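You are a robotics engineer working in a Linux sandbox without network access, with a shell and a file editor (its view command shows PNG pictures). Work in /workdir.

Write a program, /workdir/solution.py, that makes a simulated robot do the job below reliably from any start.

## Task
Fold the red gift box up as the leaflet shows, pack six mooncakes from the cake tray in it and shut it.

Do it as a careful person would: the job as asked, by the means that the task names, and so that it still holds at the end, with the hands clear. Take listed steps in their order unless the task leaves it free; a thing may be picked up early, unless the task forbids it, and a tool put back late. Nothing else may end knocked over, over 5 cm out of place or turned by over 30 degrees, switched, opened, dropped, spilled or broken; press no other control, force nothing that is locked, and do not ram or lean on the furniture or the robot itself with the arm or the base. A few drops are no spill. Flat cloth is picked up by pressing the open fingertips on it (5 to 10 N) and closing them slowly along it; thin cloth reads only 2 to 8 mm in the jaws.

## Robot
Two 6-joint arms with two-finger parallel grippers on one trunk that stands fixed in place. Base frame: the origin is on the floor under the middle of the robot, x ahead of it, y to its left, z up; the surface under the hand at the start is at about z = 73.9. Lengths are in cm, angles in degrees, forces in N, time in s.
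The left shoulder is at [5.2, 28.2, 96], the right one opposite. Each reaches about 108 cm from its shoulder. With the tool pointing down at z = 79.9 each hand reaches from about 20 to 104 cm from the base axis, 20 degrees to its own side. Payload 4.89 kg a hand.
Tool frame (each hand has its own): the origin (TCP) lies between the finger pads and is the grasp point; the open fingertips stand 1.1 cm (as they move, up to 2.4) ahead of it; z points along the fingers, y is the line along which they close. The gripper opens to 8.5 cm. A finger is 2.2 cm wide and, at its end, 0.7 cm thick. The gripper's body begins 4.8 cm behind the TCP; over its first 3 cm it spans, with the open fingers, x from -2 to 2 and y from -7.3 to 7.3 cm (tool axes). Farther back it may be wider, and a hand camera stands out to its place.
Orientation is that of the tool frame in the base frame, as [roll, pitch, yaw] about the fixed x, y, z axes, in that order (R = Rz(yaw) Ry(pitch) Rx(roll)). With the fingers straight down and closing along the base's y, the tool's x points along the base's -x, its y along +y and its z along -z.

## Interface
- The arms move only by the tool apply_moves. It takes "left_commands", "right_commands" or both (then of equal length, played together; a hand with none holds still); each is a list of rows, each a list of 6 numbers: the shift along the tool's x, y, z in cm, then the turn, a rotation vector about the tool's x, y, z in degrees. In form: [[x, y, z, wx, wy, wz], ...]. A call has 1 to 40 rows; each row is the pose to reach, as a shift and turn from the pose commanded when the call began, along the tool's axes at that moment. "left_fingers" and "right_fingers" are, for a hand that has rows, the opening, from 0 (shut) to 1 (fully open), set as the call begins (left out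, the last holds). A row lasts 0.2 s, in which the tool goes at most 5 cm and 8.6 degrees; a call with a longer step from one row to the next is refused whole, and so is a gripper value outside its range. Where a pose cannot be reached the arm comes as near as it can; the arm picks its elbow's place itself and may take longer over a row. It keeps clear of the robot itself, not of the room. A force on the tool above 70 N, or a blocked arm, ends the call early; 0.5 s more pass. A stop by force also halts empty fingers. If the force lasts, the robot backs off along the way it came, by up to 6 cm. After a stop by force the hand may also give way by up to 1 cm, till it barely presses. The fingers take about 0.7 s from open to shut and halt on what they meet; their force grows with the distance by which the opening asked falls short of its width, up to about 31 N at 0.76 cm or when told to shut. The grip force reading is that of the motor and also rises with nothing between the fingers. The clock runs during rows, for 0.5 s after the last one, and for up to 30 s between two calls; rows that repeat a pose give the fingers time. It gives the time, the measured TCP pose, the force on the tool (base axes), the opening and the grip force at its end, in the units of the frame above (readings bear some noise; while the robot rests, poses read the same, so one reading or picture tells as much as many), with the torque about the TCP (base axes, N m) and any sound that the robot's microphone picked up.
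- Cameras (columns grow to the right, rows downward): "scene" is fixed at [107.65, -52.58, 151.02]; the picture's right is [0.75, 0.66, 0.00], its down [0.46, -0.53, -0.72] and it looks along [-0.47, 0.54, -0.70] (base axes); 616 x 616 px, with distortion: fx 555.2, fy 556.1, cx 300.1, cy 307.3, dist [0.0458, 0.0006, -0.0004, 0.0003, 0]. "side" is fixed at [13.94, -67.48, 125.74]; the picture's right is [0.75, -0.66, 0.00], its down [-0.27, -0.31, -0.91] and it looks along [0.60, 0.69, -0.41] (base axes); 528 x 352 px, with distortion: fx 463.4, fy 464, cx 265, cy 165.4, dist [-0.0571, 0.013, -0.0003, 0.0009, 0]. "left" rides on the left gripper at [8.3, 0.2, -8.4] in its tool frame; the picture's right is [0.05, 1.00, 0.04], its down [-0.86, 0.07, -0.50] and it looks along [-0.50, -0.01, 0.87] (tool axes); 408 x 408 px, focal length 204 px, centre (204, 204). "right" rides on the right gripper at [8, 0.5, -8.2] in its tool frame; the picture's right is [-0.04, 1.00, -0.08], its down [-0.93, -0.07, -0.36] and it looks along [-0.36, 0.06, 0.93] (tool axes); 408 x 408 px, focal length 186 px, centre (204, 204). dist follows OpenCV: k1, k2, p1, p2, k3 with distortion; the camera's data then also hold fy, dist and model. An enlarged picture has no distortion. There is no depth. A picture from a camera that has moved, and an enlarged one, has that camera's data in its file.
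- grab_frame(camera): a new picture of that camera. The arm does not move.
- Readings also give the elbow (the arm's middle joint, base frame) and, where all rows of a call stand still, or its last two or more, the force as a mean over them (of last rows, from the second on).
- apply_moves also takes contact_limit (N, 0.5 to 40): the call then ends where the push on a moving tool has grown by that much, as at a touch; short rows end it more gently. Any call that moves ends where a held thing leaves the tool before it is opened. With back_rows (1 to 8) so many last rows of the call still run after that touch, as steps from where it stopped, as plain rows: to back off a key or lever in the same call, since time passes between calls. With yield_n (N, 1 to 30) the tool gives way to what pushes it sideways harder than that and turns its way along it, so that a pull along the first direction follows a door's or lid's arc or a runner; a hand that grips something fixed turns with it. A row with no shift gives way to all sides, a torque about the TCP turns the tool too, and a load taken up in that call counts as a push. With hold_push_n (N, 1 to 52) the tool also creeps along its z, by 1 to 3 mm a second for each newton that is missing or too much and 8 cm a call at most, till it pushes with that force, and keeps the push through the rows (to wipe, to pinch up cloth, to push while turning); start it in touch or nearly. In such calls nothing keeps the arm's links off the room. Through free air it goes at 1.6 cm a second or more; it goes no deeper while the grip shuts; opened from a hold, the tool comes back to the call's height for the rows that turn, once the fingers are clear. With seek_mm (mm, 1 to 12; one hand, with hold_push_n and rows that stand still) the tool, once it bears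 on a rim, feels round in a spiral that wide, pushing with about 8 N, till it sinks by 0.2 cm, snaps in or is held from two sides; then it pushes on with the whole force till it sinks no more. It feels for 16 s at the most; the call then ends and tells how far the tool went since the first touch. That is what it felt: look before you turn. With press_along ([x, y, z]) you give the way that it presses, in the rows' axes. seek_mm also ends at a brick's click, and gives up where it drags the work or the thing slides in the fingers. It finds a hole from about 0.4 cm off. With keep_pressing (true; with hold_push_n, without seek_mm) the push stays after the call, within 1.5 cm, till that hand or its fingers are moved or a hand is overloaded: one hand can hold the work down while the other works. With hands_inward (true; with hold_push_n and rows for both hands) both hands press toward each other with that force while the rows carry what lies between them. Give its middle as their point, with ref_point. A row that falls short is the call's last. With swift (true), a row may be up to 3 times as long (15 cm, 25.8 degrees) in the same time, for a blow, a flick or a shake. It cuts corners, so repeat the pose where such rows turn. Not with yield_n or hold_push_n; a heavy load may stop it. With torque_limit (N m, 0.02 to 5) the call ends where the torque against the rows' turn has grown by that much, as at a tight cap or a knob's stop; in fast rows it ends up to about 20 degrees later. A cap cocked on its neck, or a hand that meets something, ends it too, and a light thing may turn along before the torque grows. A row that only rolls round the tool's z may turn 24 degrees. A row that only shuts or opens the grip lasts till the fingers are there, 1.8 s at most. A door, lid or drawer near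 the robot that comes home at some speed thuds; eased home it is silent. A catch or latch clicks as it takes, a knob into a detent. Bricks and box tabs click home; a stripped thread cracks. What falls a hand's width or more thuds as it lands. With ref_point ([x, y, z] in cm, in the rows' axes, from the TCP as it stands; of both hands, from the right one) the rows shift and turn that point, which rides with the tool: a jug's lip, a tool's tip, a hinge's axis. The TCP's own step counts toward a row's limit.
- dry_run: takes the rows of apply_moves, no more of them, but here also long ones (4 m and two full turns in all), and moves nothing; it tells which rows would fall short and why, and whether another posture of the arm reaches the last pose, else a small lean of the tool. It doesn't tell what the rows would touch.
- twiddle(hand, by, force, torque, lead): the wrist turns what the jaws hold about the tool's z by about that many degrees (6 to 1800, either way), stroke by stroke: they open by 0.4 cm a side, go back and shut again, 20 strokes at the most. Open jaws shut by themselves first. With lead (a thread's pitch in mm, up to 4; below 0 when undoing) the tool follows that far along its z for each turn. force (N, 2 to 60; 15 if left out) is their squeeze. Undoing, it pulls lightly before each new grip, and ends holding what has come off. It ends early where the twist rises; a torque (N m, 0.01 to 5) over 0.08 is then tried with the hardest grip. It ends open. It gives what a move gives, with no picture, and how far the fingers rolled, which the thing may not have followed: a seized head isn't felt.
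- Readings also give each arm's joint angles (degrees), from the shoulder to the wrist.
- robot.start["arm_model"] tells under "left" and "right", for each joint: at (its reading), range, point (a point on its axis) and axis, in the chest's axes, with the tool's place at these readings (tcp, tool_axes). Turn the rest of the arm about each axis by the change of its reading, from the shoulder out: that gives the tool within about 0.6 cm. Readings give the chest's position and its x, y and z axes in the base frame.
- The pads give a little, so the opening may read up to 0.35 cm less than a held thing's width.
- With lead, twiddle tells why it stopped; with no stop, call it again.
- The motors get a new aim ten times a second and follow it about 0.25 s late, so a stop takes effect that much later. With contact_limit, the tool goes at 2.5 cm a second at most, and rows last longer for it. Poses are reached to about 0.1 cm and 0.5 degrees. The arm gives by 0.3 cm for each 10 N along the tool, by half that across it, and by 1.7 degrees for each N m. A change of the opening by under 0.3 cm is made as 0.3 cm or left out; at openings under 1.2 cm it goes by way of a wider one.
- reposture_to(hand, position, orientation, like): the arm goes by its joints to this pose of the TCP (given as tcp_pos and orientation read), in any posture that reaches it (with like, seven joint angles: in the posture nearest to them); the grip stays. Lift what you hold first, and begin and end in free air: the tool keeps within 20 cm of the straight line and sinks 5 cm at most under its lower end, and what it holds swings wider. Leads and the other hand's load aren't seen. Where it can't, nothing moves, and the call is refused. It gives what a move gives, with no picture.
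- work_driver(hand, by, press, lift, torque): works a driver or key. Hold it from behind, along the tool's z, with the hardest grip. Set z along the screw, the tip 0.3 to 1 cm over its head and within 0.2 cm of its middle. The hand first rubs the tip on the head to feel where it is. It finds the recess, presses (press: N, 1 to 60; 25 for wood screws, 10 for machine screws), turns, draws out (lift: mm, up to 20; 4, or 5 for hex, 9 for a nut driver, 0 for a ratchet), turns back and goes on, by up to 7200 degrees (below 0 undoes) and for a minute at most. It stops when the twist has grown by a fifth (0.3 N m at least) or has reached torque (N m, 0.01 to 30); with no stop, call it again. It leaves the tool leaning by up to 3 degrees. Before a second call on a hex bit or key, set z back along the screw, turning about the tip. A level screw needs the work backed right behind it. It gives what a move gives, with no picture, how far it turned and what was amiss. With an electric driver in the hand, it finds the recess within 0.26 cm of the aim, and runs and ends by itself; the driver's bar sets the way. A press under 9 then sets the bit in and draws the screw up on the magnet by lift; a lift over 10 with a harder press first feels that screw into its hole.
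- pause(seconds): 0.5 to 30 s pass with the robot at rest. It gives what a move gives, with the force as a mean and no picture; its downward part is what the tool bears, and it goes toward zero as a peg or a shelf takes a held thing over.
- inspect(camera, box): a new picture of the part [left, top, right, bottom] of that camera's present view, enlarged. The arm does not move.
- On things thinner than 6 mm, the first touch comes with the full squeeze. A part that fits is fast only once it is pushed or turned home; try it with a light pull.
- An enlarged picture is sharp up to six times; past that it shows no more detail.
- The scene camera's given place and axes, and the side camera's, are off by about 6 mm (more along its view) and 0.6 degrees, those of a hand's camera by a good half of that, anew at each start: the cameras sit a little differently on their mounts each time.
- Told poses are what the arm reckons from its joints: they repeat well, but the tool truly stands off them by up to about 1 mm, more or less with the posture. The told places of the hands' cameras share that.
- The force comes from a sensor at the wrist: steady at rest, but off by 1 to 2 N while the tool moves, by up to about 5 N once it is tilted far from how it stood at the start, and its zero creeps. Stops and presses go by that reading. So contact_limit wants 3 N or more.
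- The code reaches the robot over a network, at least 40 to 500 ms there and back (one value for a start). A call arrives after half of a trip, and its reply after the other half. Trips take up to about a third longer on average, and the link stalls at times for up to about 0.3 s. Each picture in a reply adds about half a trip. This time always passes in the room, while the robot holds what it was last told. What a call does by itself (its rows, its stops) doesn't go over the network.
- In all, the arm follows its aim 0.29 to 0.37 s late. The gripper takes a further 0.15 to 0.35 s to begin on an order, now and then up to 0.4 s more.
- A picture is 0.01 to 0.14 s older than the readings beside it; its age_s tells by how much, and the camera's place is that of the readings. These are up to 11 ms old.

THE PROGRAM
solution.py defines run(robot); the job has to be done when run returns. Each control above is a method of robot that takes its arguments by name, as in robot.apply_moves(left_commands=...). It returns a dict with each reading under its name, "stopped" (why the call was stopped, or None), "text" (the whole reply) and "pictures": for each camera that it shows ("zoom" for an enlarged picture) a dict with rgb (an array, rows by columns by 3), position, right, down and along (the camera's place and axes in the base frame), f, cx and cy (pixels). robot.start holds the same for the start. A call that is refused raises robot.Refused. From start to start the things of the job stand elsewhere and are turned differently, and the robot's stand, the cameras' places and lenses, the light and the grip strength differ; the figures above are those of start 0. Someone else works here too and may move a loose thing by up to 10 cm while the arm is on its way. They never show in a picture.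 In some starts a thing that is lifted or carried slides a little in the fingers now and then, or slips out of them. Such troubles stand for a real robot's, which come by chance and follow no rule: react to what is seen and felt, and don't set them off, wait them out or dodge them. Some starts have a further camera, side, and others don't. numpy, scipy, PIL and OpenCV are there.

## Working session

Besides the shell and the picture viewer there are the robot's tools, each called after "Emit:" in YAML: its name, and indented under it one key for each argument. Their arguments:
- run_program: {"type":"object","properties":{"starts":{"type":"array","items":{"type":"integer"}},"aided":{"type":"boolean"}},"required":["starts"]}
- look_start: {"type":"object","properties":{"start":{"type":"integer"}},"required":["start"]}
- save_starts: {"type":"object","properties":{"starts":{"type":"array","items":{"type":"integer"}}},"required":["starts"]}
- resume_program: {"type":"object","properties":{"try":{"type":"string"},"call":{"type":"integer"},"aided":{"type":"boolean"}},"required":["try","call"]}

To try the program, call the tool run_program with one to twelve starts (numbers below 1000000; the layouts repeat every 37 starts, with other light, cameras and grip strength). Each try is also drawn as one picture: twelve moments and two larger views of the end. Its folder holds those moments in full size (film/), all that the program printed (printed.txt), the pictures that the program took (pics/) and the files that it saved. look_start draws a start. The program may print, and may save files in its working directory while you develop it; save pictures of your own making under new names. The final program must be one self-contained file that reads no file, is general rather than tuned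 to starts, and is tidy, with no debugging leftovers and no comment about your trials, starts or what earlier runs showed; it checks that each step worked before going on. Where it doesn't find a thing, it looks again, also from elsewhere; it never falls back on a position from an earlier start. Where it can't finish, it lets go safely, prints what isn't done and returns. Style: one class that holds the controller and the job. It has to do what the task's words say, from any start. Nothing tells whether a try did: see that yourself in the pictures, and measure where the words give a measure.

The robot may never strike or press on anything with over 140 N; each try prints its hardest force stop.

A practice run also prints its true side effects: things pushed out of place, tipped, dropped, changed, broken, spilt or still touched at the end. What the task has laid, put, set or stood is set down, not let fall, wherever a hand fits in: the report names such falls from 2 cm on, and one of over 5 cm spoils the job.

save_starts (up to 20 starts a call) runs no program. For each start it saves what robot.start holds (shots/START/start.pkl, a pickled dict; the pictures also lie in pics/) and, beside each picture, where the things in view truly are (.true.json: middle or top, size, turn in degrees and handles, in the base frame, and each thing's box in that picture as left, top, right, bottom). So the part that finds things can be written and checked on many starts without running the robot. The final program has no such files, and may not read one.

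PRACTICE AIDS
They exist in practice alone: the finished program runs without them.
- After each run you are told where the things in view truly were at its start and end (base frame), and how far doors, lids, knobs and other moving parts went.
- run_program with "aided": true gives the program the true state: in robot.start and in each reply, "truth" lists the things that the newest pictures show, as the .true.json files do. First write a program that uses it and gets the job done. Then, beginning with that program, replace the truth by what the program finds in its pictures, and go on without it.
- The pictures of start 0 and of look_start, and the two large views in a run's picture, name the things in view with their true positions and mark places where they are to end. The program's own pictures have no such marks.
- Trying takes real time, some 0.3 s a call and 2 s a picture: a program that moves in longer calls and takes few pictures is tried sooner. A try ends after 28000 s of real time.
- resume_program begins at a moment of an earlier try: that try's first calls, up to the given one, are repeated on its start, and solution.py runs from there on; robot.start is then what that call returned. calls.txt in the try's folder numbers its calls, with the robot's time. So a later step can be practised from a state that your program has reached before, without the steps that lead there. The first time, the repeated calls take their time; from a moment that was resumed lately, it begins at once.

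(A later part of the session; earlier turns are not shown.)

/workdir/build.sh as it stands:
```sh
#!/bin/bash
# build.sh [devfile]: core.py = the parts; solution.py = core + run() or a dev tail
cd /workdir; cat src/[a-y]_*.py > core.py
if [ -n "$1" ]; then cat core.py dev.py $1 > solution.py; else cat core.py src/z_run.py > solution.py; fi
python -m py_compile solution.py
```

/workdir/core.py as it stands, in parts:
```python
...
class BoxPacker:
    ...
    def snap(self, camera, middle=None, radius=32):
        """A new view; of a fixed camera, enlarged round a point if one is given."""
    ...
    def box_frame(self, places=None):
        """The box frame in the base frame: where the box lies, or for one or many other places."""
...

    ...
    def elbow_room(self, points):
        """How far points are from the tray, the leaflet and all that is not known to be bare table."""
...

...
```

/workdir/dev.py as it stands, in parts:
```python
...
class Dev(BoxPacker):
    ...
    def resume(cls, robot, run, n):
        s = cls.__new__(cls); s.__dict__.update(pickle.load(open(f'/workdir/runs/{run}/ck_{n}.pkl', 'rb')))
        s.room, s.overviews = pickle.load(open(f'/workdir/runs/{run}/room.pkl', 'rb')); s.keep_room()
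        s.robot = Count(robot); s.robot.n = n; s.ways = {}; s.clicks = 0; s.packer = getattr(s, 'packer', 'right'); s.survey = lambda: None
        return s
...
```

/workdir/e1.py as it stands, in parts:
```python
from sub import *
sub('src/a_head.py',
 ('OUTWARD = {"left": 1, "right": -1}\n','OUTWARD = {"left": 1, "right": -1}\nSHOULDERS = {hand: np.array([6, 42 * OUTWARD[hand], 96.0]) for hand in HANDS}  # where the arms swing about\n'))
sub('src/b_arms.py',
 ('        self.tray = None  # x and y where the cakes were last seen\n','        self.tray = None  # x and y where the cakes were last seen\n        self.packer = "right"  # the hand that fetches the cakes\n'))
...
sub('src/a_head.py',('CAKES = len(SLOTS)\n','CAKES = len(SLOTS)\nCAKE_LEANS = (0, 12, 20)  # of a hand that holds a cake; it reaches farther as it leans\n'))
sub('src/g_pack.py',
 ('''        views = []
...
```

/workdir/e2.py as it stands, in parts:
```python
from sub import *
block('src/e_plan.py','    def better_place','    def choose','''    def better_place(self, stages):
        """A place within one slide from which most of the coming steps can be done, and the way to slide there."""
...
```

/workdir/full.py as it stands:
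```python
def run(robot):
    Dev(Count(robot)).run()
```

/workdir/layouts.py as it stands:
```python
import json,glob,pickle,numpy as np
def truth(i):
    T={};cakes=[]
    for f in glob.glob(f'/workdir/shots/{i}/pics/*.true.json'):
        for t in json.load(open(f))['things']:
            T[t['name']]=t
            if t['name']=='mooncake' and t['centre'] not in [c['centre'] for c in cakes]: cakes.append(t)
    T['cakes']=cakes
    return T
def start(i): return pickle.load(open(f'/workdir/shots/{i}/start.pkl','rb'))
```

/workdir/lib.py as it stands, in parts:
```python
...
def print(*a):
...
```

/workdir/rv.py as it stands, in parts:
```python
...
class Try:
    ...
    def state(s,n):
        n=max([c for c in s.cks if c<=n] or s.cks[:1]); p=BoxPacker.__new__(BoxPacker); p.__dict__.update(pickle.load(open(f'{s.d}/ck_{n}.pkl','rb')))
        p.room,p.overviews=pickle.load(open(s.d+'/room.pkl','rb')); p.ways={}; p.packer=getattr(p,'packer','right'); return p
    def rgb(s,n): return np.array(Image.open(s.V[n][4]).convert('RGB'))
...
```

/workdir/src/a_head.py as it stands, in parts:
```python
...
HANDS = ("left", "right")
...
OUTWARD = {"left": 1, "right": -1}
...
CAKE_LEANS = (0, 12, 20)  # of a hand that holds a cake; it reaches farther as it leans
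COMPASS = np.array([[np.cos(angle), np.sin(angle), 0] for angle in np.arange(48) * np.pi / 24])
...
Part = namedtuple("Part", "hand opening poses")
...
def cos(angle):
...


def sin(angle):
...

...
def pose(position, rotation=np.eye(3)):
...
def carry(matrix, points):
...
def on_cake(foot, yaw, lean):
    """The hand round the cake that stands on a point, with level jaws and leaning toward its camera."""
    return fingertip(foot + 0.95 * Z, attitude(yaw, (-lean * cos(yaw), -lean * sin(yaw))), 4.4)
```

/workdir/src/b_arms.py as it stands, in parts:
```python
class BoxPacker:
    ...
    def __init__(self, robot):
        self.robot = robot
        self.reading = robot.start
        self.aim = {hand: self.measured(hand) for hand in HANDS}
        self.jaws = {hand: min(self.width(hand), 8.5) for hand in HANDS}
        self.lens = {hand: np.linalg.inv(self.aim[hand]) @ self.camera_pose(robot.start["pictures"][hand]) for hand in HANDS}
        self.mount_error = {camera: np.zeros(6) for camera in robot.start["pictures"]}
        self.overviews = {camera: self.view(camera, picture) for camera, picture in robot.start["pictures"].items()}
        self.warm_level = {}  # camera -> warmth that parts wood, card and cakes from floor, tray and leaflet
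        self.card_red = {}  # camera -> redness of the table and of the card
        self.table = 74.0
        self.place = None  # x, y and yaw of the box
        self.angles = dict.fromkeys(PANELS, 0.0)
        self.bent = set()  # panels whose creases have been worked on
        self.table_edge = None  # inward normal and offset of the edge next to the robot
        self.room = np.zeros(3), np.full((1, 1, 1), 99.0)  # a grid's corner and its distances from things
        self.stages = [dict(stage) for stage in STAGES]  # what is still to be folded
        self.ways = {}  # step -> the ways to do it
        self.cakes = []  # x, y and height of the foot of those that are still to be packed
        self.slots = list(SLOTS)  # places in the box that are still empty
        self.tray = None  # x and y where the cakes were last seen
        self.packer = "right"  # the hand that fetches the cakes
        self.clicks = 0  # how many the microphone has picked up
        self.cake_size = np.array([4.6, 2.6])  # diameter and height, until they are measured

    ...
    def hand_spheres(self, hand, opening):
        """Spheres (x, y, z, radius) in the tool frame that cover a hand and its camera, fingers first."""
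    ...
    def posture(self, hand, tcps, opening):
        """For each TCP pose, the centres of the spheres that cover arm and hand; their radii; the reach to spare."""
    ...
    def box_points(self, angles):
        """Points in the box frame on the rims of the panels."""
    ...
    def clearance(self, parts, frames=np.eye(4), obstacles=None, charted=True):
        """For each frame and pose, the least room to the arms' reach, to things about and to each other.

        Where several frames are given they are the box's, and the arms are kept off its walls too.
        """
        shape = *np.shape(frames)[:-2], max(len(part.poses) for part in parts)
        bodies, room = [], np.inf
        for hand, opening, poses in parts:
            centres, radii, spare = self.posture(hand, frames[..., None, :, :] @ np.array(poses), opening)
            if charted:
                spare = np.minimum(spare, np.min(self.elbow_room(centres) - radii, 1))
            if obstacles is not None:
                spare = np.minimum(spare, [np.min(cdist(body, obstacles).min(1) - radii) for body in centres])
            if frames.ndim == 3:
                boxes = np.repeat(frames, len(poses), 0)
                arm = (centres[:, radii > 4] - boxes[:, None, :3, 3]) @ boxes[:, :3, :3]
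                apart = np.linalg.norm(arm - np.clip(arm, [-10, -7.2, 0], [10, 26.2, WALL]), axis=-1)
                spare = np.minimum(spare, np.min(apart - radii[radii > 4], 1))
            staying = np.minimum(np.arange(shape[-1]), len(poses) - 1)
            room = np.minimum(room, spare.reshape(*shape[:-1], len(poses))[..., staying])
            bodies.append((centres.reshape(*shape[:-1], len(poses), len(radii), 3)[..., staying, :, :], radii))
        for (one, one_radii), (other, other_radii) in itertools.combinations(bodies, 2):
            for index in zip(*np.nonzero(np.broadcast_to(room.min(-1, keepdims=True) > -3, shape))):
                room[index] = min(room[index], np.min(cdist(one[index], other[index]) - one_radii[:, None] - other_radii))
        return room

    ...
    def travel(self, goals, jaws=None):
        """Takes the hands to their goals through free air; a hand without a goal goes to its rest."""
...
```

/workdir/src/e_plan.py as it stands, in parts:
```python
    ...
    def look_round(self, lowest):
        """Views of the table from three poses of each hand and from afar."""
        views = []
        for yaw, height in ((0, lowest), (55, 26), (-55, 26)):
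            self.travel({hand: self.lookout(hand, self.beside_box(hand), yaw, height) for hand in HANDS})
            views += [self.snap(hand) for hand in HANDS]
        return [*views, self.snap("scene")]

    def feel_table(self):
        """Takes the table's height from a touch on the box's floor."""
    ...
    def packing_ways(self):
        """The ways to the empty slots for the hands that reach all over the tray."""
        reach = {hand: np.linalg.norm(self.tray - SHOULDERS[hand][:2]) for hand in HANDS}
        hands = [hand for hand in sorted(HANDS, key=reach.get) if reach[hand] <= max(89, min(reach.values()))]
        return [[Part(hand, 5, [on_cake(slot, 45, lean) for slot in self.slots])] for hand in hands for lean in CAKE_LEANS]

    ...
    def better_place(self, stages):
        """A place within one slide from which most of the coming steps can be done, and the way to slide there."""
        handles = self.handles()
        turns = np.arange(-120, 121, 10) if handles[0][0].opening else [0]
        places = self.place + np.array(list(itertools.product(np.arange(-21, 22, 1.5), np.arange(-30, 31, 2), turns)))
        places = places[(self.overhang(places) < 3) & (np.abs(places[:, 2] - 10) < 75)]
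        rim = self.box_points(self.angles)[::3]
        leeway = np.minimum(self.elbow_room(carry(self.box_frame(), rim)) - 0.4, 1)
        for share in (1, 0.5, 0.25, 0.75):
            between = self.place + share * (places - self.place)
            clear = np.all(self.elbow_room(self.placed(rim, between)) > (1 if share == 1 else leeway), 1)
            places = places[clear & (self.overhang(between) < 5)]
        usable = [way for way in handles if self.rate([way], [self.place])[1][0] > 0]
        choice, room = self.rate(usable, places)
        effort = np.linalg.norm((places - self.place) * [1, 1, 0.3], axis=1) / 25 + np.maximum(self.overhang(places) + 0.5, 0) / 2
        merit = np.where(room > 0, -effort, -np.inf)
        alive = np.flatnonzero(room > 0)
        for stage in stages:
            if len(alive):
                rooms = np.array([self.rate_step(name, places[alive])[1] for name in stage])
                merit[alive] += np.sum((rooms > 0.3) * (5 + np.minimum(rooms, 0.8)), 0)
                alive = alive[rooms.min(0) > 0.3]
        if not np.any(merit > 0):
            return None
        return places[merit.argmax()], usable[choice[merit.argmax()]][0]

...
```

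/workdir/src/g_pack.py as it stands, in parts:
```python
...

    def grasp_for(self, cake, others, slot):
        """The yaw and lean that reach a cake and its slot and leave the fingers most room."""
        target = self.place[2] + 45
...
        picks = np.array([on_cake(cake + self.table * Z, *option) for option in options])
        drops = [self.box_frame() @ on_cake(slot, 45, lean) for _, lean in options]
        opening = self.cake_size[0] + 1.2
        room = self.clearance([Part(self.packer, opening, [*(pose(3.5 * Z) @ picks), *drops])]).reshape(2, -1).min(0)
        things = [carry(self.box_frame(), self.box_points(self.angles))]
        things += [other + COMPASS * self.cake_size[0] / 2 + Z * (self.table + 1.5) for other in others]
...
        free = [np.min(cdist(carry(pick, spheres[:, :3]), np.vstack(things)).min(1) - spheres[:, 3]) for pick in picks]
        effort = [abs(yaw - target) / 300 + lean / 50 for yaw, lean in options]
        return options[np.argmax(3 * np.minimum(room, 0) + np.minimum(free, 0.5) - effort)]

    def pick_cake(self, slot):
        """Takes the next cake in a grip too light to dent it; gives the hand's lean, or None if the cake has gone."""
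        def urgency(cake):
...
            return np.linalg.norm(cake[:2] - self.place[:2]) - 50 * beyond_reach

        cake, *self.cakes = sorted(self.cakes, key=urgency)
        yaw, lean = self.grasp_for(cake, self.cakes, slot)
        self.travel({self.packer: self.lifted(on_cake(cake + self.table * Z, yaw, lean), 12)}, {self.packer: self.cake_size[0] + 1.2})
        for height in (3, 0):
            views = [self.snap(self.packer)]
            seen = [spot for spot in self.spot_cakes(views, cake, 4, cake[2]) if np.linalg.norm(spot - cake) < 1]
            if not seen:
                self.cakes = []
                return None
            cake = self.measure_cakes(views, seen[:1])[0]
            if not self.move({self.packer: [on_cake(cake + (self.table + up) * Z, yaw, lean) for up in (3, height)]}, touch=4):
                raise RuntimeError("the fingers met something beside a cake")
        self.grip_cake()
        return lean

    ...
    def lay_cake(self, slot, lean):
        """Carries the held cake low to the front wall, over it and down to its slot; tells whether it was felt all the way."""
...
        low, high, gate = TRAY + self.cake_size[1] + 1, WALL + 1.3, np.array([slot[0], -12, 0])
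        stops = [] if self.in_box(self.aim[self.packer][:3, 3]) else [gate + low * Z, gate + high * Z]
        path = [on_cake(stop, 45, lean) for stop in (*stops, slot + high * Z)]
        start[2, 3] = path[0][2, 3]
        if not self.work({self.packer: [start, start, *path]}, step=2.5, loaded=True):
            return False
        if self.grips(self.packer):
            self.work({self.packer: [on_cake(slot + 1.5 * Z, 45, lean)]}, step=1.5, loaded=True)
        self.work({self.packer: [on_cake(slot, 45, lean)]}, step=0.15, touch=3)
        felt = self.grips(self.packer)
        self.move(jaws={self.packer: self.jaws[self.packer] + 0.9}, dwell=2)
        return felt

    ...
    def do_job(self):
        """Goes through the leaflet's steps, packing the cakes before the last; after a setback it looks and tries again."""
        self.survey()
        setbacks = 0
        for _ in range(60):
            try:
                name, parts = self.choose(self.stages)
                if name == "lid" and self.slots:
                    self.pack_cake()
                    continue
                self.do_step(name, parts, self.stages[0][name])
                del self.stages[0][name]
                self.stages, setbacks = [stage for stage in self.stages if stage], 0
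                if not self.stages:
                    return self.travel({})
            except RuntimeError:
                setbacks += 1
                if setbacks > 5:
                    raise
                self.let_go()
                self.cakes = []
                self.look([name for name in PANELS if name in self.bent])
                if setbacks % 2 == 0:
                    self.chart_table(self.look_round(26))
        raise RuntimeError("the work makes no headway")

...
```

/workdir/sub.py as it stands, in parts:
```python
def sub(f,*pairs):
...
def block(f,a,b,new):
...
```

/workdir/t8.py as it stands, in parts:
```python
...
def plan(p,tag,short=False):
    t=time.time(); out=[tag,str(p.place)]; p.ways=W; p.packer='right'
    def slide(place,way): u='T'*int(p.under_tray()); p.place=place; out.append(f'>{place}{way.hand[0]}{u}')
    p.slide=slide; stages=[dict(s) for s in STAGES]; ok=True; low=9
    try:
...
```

```bash
cd /workdir && cat > e3.py <<'E'
from sub import *
sub('src/a_head.py',('''(-lean * cos(yaw), -lean * sin(yaw))), 4.4)
''','''(-lean * cos(yaw), -lean * sin(yaw))), 4.4)


def slot_yaw(slot):
    """The yaw that puts the fingers between a slot's neighbours and lets the hand lean away from its wall."""
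    return 45 * np.sign(slot[1])
'''))
sub('src/b_arms.py',
 ('np.min(self.elbow_room(centres) - radii, 1))','np.min(self.elbow_room(centres) - radii, 1) - 0.5 - 0.4 * self.setbacks)'),
 ('        self.clicks = 0  # how','        self.setbacks = 0  # since the last step that worked; each makes the hands give things a wider berth\n        self.clicks = 0  # how'))
sub('src/e_plan.py',
 ('''        return [*views, self.snap("scene")]

    def feel''','''        views.append(self.snap("scene"))
        self.travel({})
        return [*views, self.snap("scene")]

    def feel'''),
 ('for share in (1, 0.5, 0.25, 0.75):','for share in np.linspace(1, 0.1, 10):'),
 ('on_cake(slot, 45, lean)','on_cake(slot, slot_yaw(slot), lean)'))
block('src/g_pack.py','    def grasp_for','        self.travel({self.packer: self.lifted','''    def grasp_for(self, cake, slot):
        """The yaw and lean that reach a cake and its slot and leave the fingers most room, and that room."""
        options = list(itertools.product(np.arange(-90, 91, 15) - 30 * OUTWARD[self.packer], CAKE_LEANS))
        picks = np.array([on_cake(cake + self.table * Z, *option) for option in options])
        drops = [self.box_frame() @ on_cake(slot, slot_yaw(slot), lean) for _, lean in options]
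        opening = self.cake_size[0] + 1.2
        room = self.clearance([Part(self.packer, opening, [*(pose(4 * Z) @ picks), *drops])]).reshape(2, -1).min(0)
        things = [carry(self.box_frame(), self.box_points(self.angles))]
        things += [other + COMPASS * self.cake_size[0] / 2 + Z * (self.table + 2) for other in self.cakes if other is not cake]
        spheres = self.hand_spheres(self.packer, opening)
        free = [np.min(cdist(carry(pick, spheres[:, :3]), np.vstack(things)).min(1) - spheres[:, 3]) for pick in picks]
        effort = [abs(yaw - self.place[2] - slot_yaw(slot)) / 600 + lean / 50 for yaw, lean in options]
        best = np.argmax(3 * np.minimum(room, 0) + np.minimum(free, 0.5) - effort)
        return *options[best], min(room[best], free[best])

    def pick_cake(self, slot):
        """Takes the next cake in a grip too light to dent it; gives the hand's lean, or None if the cake has gone."""
        def urgency(cake):
            beyond_reach = max(0, -self.posture(self.packer, on_cake(cake + self.table * Z, 0, 0), 0)[2][0])
            return max(0, -self.grasp_for(cake, slot)[2]), -beyond_reach, np.linalg.norm(cake[:2] - self.place[:2])

        self.cakes = sorted(self.cakes, key=urgency)
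        yaw, lean, _ = self.grasp_for(self.cakes[0], slot)
        cake = self.cakes.pop(0)
''')
sub('src/g_pack.py',('on_cake(stop, 45, lean)','on_cake(stop, yaw, lean)'),('1.5 * Z, 45, lean)','1.5 * Z, yaw, lean)'),('on_cake(slot, 45, lean)','on_cake(slot, yaw, lean)'),
 ('        start = np.linalg.inv(self.box_frame()) @ self.aim[self.packer]\n','        start, yaw = np.linalg.inv(self.box_frame()) @ self.aim[self.packer], slot_yaw(slot)\n'),
 ('        setbacks = 0\n',''),('self.stages, setbacks','self.stages, self.setbacks'),('    setbacks += 1','    self.setbacks += 1'),('if setbacks','if self.setbacks'))
sub('dev.py',("s.clicks = 0;","s.clicks = s.setbacks = 0;"))
sub('rv.py',("p.ways={};","p.ways={}; p.setbacks=0;"))
sub('t8.py',("p.packer='right'","p.packer='right'; p.setbacks=0"))
E
python e3.py; ./build.sh full.py; cat > t13.py <<'E'
from rv import *
T=Try('050_start27'); p=T.state(305); print(p.cakes)
for h in HANDS:
    p.packer=h
    for c in p.cakes:
        t=pose(4*Z)@on_cake(c+p.table*Z,0,20); ce,r,sp=p.posture(h,t,5.4)
        print(h,np.round(p.grasp_for(c,p.slots[0]),1),np.min(p.elbow_room(ce)-r).round(1),sp)
E
python t13.py
```

```text
[array([93.17,  7.36,  0.4 ]), array([87.5 ,  6.68,  0.4 ]), array([81.14,  4.41,  0.4 ]), array([82.34, -1.87,  0.4 ]), array([88.22, -2.62,  0.4 ])]
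left [-30.   12.    1.1] 1.7 [5.55]
left [-30.    0.    1.5] 1.7 [10.47]
left [-30.    0.    1.4] 1.7 [15.11]
left [-30.    0.    1.4] 1.7 [10.78]
left [-30.   12.    1.3] 1.7 [5.34]
right [30.  20.  -0.2] 1.7 [-1.42]
right [-15.  12.   0.] 1.7 [3.75]
right [-30.   12.    0.5] 1.7 [10.36]
right [-30.   12.    0.5] 1.7 [12.77]
right [-30.   12.    0.5] 1.7 [7.95]
```

```bash
cd /workdir && (python t8.py L $(seq 0 15) > /tmp/a.txt & python t8.py L $(seq 16 31) > /tmp/b.txt; wait; cat /tmp/a.txt /tmp/b.txt | sed -E 's/ [nf][fb]e:[lr][0-9]//g'); (python t8.py 1 25 > /tmp/a.txt & python t8.py 2 25 > /tmp/b.txt; wait; cat /tmp/a.txt /tmp/b.txt | grep -E 'FAIL|\(' ); python mock.py 5 8 19
```

```text
0 [68 15 3] >[65 17 3]l ns:l0 fs:l0 fw:r0 iw:r0 nw:l1 fw:l0 f:l0 bw:l0 l:l0 pack right0 66 1
1 [64 12 31] ns:l1 fs:l0 >[63 12 21]l fw:r0 iw:r0 nw:l0 fw:l2 f:l0 bw:l0 l:l0 pack right0 67 1
2 [84 27 30] >[77 23 30]l ns:l4 fs:l0 >[68 19 10]l fw:r0 iw:r1 nw:l3 fw:l1 f:l1 bw:l0 >[71 19 10]l l:l0 pack right2 85 3
3 [85 23 21] >[73 9 21]l ns:l1 fs:l0 >[76 9 -9]l fw:r0 iw:r0 nw:l3 fw:l0 f:l1 bw:l0 l:l0 pack right1 88 1
4 [77 10 -7] >[78 6 -7]l ns:l0 >[75 14 -17]l fs:l0 >[78 12 -7]l fw:r0 iw:r0 fw:l0 f:l2 >[78 4 -17]l nw:l3 bw:l0 l:l0 pack right1 66 2
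5 [81 33 56] >[78 21 56]l ns:r7 fs:l1 >[78 23 -14]l fw:r0 iw:r1 >[78 13 16]l nw:l5 fw:l3 f:l2 bw:l0 l:l0 pack right2 90 6
6 [79 1 -28] ns:l0 >[73 -7 2]l fs:r8 fw:r0 iw:r0 nw:l0 fw:l0 f:l0 bw:l0 l:l0 pack right0 67 2
7 [71 2 -9] fs:r8 >[67 2 -9]l ns:l0 fw:r0 iw:r0 nw:l0 fw:l0 f:l0 bw:l0 l:l0 pack right0 72 2
8 [67 36 38] fs:l0 >[62 36 -2]l ns:l1 fw:r0 iw:r0 >[65 26 28]l nw:l5 fw:l1 f:l2 bw:l0 l:l0 pack left0 77 5
9 [71 -17 -9] >[68 -13 -9]lT ns:l1 fs:r8 fw:r0 iw:r0 nw:l0 fw:l0 f:l0 bw:l0 l:l0 pack right0 71 0
10 [70 21 1] >[64 27 1]lT ns:l0 fs:l0 fw:r0 iw:r0 fw:l3 f:l2 >[64 23 11]l nw:l3 bw:l0 l:l0 pack right1 78 2
11 [75 16 -12] ns:l0 fs:l0 fw:r0 iw:r0 fw:l4 f:l4 >[71 14 -12]l nw:l3 bw:l0 l:l0 pack right1 78 2
12 [76 6 -37] >[72 12 -37]lT ns:l0 fs:l0 fw:r0 iw:r0 f:l1 >[73 6 -17]l nw:l1 fw:l0 bw:l0 l:l0 pack right0 74 2
13 [71 13 -22] fs:l0 >[69 13 -2]l ns:l0 fw:r0 iw:r0 nw:l2 fw:l0 f:l0 bw:l0 l:l0 pack right0 71 2
14 [66 16 29] fs:l0 >[65 16 19]l ns:l1 fw:r0 iw:r0 nw:l1 fw:l1 f:l0 bw:l0 l:l0 pack right0 70 3
15 [75 8 -13] >[66 12 -13]lT ns:l0 fs:l0 fw:r0 iw:r0 nw:l1 fw:l0 f:l0 bw:l0 l:l0 pack right0 73 0
16 [73 26 17] fs:l0 >[70 16 7]l ns:l0 fw:r0 iw:r0 nw:l3 fw:l0 f:l1 bw:l0 l:l0 pack right1 69 4
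17 [77 19 19] ns:l2 fs:l0 >[71 13 9]l fw:r0 iw:r0 nw:l2 fw:l0 f:l0 bw:l0 l:l0 pack right1 81 2
18 [69 1 13] ns:l1 fs:l0 fw:r0 iw:r0 nw:l0 fw:l1 f:l0 bw:l0 l:l0 pack right0 57 0
19 [61 37 19] ns:l2 fs:l0 >[58 27 19]l fw:r0 iw:r0 nw:l3 fw:l2 f:l1 bw:l0 >[62 27 19]l l:l0 pack left0 80 3
20 [77 2 22] ns:l1 >[73 6 12]l fs:l0 fw:r0 iw:r1 nw:l1 fw:l0 f:l0 bw:l0 l:l0 pack right0 71 2
21 [78 7 -12] >[73 19 -12]lT ns:l0 fs:l0 fw:r0 iw:r0 f:l5 >[75 15 8]l nw:l5 fw:l1 bw:l0 l:l0 pack right2 74 4
22 [66 23 13] fs:l0 >[62 27 13]l ns:l0 fw:r0 iw:r1 nw:l5 fw:l0 f:l1 bw:l0 >[63 27 13]l l:l0 pack left0 85 4
23 [74 32 -18] ns:l2 fs:l0 >[65 24 12]l fw:r0 iw:r0 nw:l5 fw:l1 f:l1 bw:l0 >[67 26 12]l l:l0 pack left0 85 4
24 [81 49 -17] >[74 33 -17]l ns:l2 fs:l0 >[72 37 13]l fw:l11 iw:r2 >[86 27 73]l nw:r7 fw:l7 f:l8 >[75 29 13]l bw:l0 l:l0 pack left0 86 7
25 [63 25 17] fs:l0 >[60 21 17]l ns:l1 fw:r0 iw:r0 nw:l1 fw:l0 f:l0 bw:l0 l:l0 pack right0 77 1
26 [67 18 13] ns:l0 fs:l0 >[64 20 13]l fw:r0 iw:r0 nw:l2 fw:l0 f:l0 bw:l0 l:l0 pack right1 77 1
27 [79 28 -11] ns:l3 >[74 28 -31]l fs:l0 fw:r0 iw:r1 >[73 16 9]l nw:l5 fw:l0 f:l1 bw:l0 l:l0 pack left0 90 4
28 [82 -2 -12] ns:l0 >[73 8 -2]l fs:l0 fw:r0 iw:r0 nw:l1 fw:l1 f:l0 bw:l0 >[76 8 -2]l l:l0 pack right1 80 2
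29 [67 45 38] fs:l3 >[66 35 -52]l ns:l0 fw:r1 >[61 35 18]l iw:r1 fw:l5 f:l6 >[67 33 58]l nw:r7 bw:l1 >[67 31 28]l l:l0 pack left0 83 5
30 [80 5 -7] >[74 -5 -7]l ns:l0 fs:r8 fw:r0 iw:r0 nw:l0 fw:l0 f:l0 bw:l0 >[76 -7 -7]l l:l0 pack right0 85 2
31 [79 27 30] fs:l1 >[65 21 10]l ns:l0 fw:r0 iw:r0 nw:l3 fw:l0 f:l1 bw:l0 l:l0 pack right1 77 4
23,6,66,1 [82 36 -16] >[73 28 -16]l ns:l1 fs:l0 nfe:r0 ffe:r1 nbe:l0 fbe:l2 fw:r0 iw:r1 >[76 16 24]l nw:l5 fw:l2 f:l2 bw:l0 l:l0(-0.2) pack right2 89 6
18,8,67,1 [80 28 33] fs:l1 >[75 26 -17]l ns:l1 nfe:r0 ffe:r1 nbe:l0 fbe:l2 fw:r0 iw:r0 >[77 14 13]l nw:l5 fw:l0 f:l2 bw:l0 l:l0(-0.6) pack right2 87 6
5 223 482 6 | 8 216 468 6 | 19 216 473 4 | 
```

```bash
cd /workdir && sed -i 's/max(89, min/max(91, min/' src/e_plan.py && ./build.sh full.py && python t8.py S 23,6,66,1 18,8,67,1
```

```text
23,6,66,1 [82 36 -16] >[73 28 -16]l ns:l1 fs:l0 nfe:r0 ffe:r1 nbe:l0 fbe:l2 fw:r0 iw:r1 >[76 16 24]l nw:l5 fw:l3 f:l2 bw:l0 >[76 18 14]l l:l0 pack left0 90 6
18,8,67,1 [80 28 33] fs:l1 >[75 26 -17]l ns:l1 nfe:r0 ffe:r1 nbe:l0 fbe:l2 fw:r0 iw:r0 >[77 14 13]l nw:l5 fw:l1 f:l2 bw:l0 l:l0(-0.6) pack right2 87 6
```

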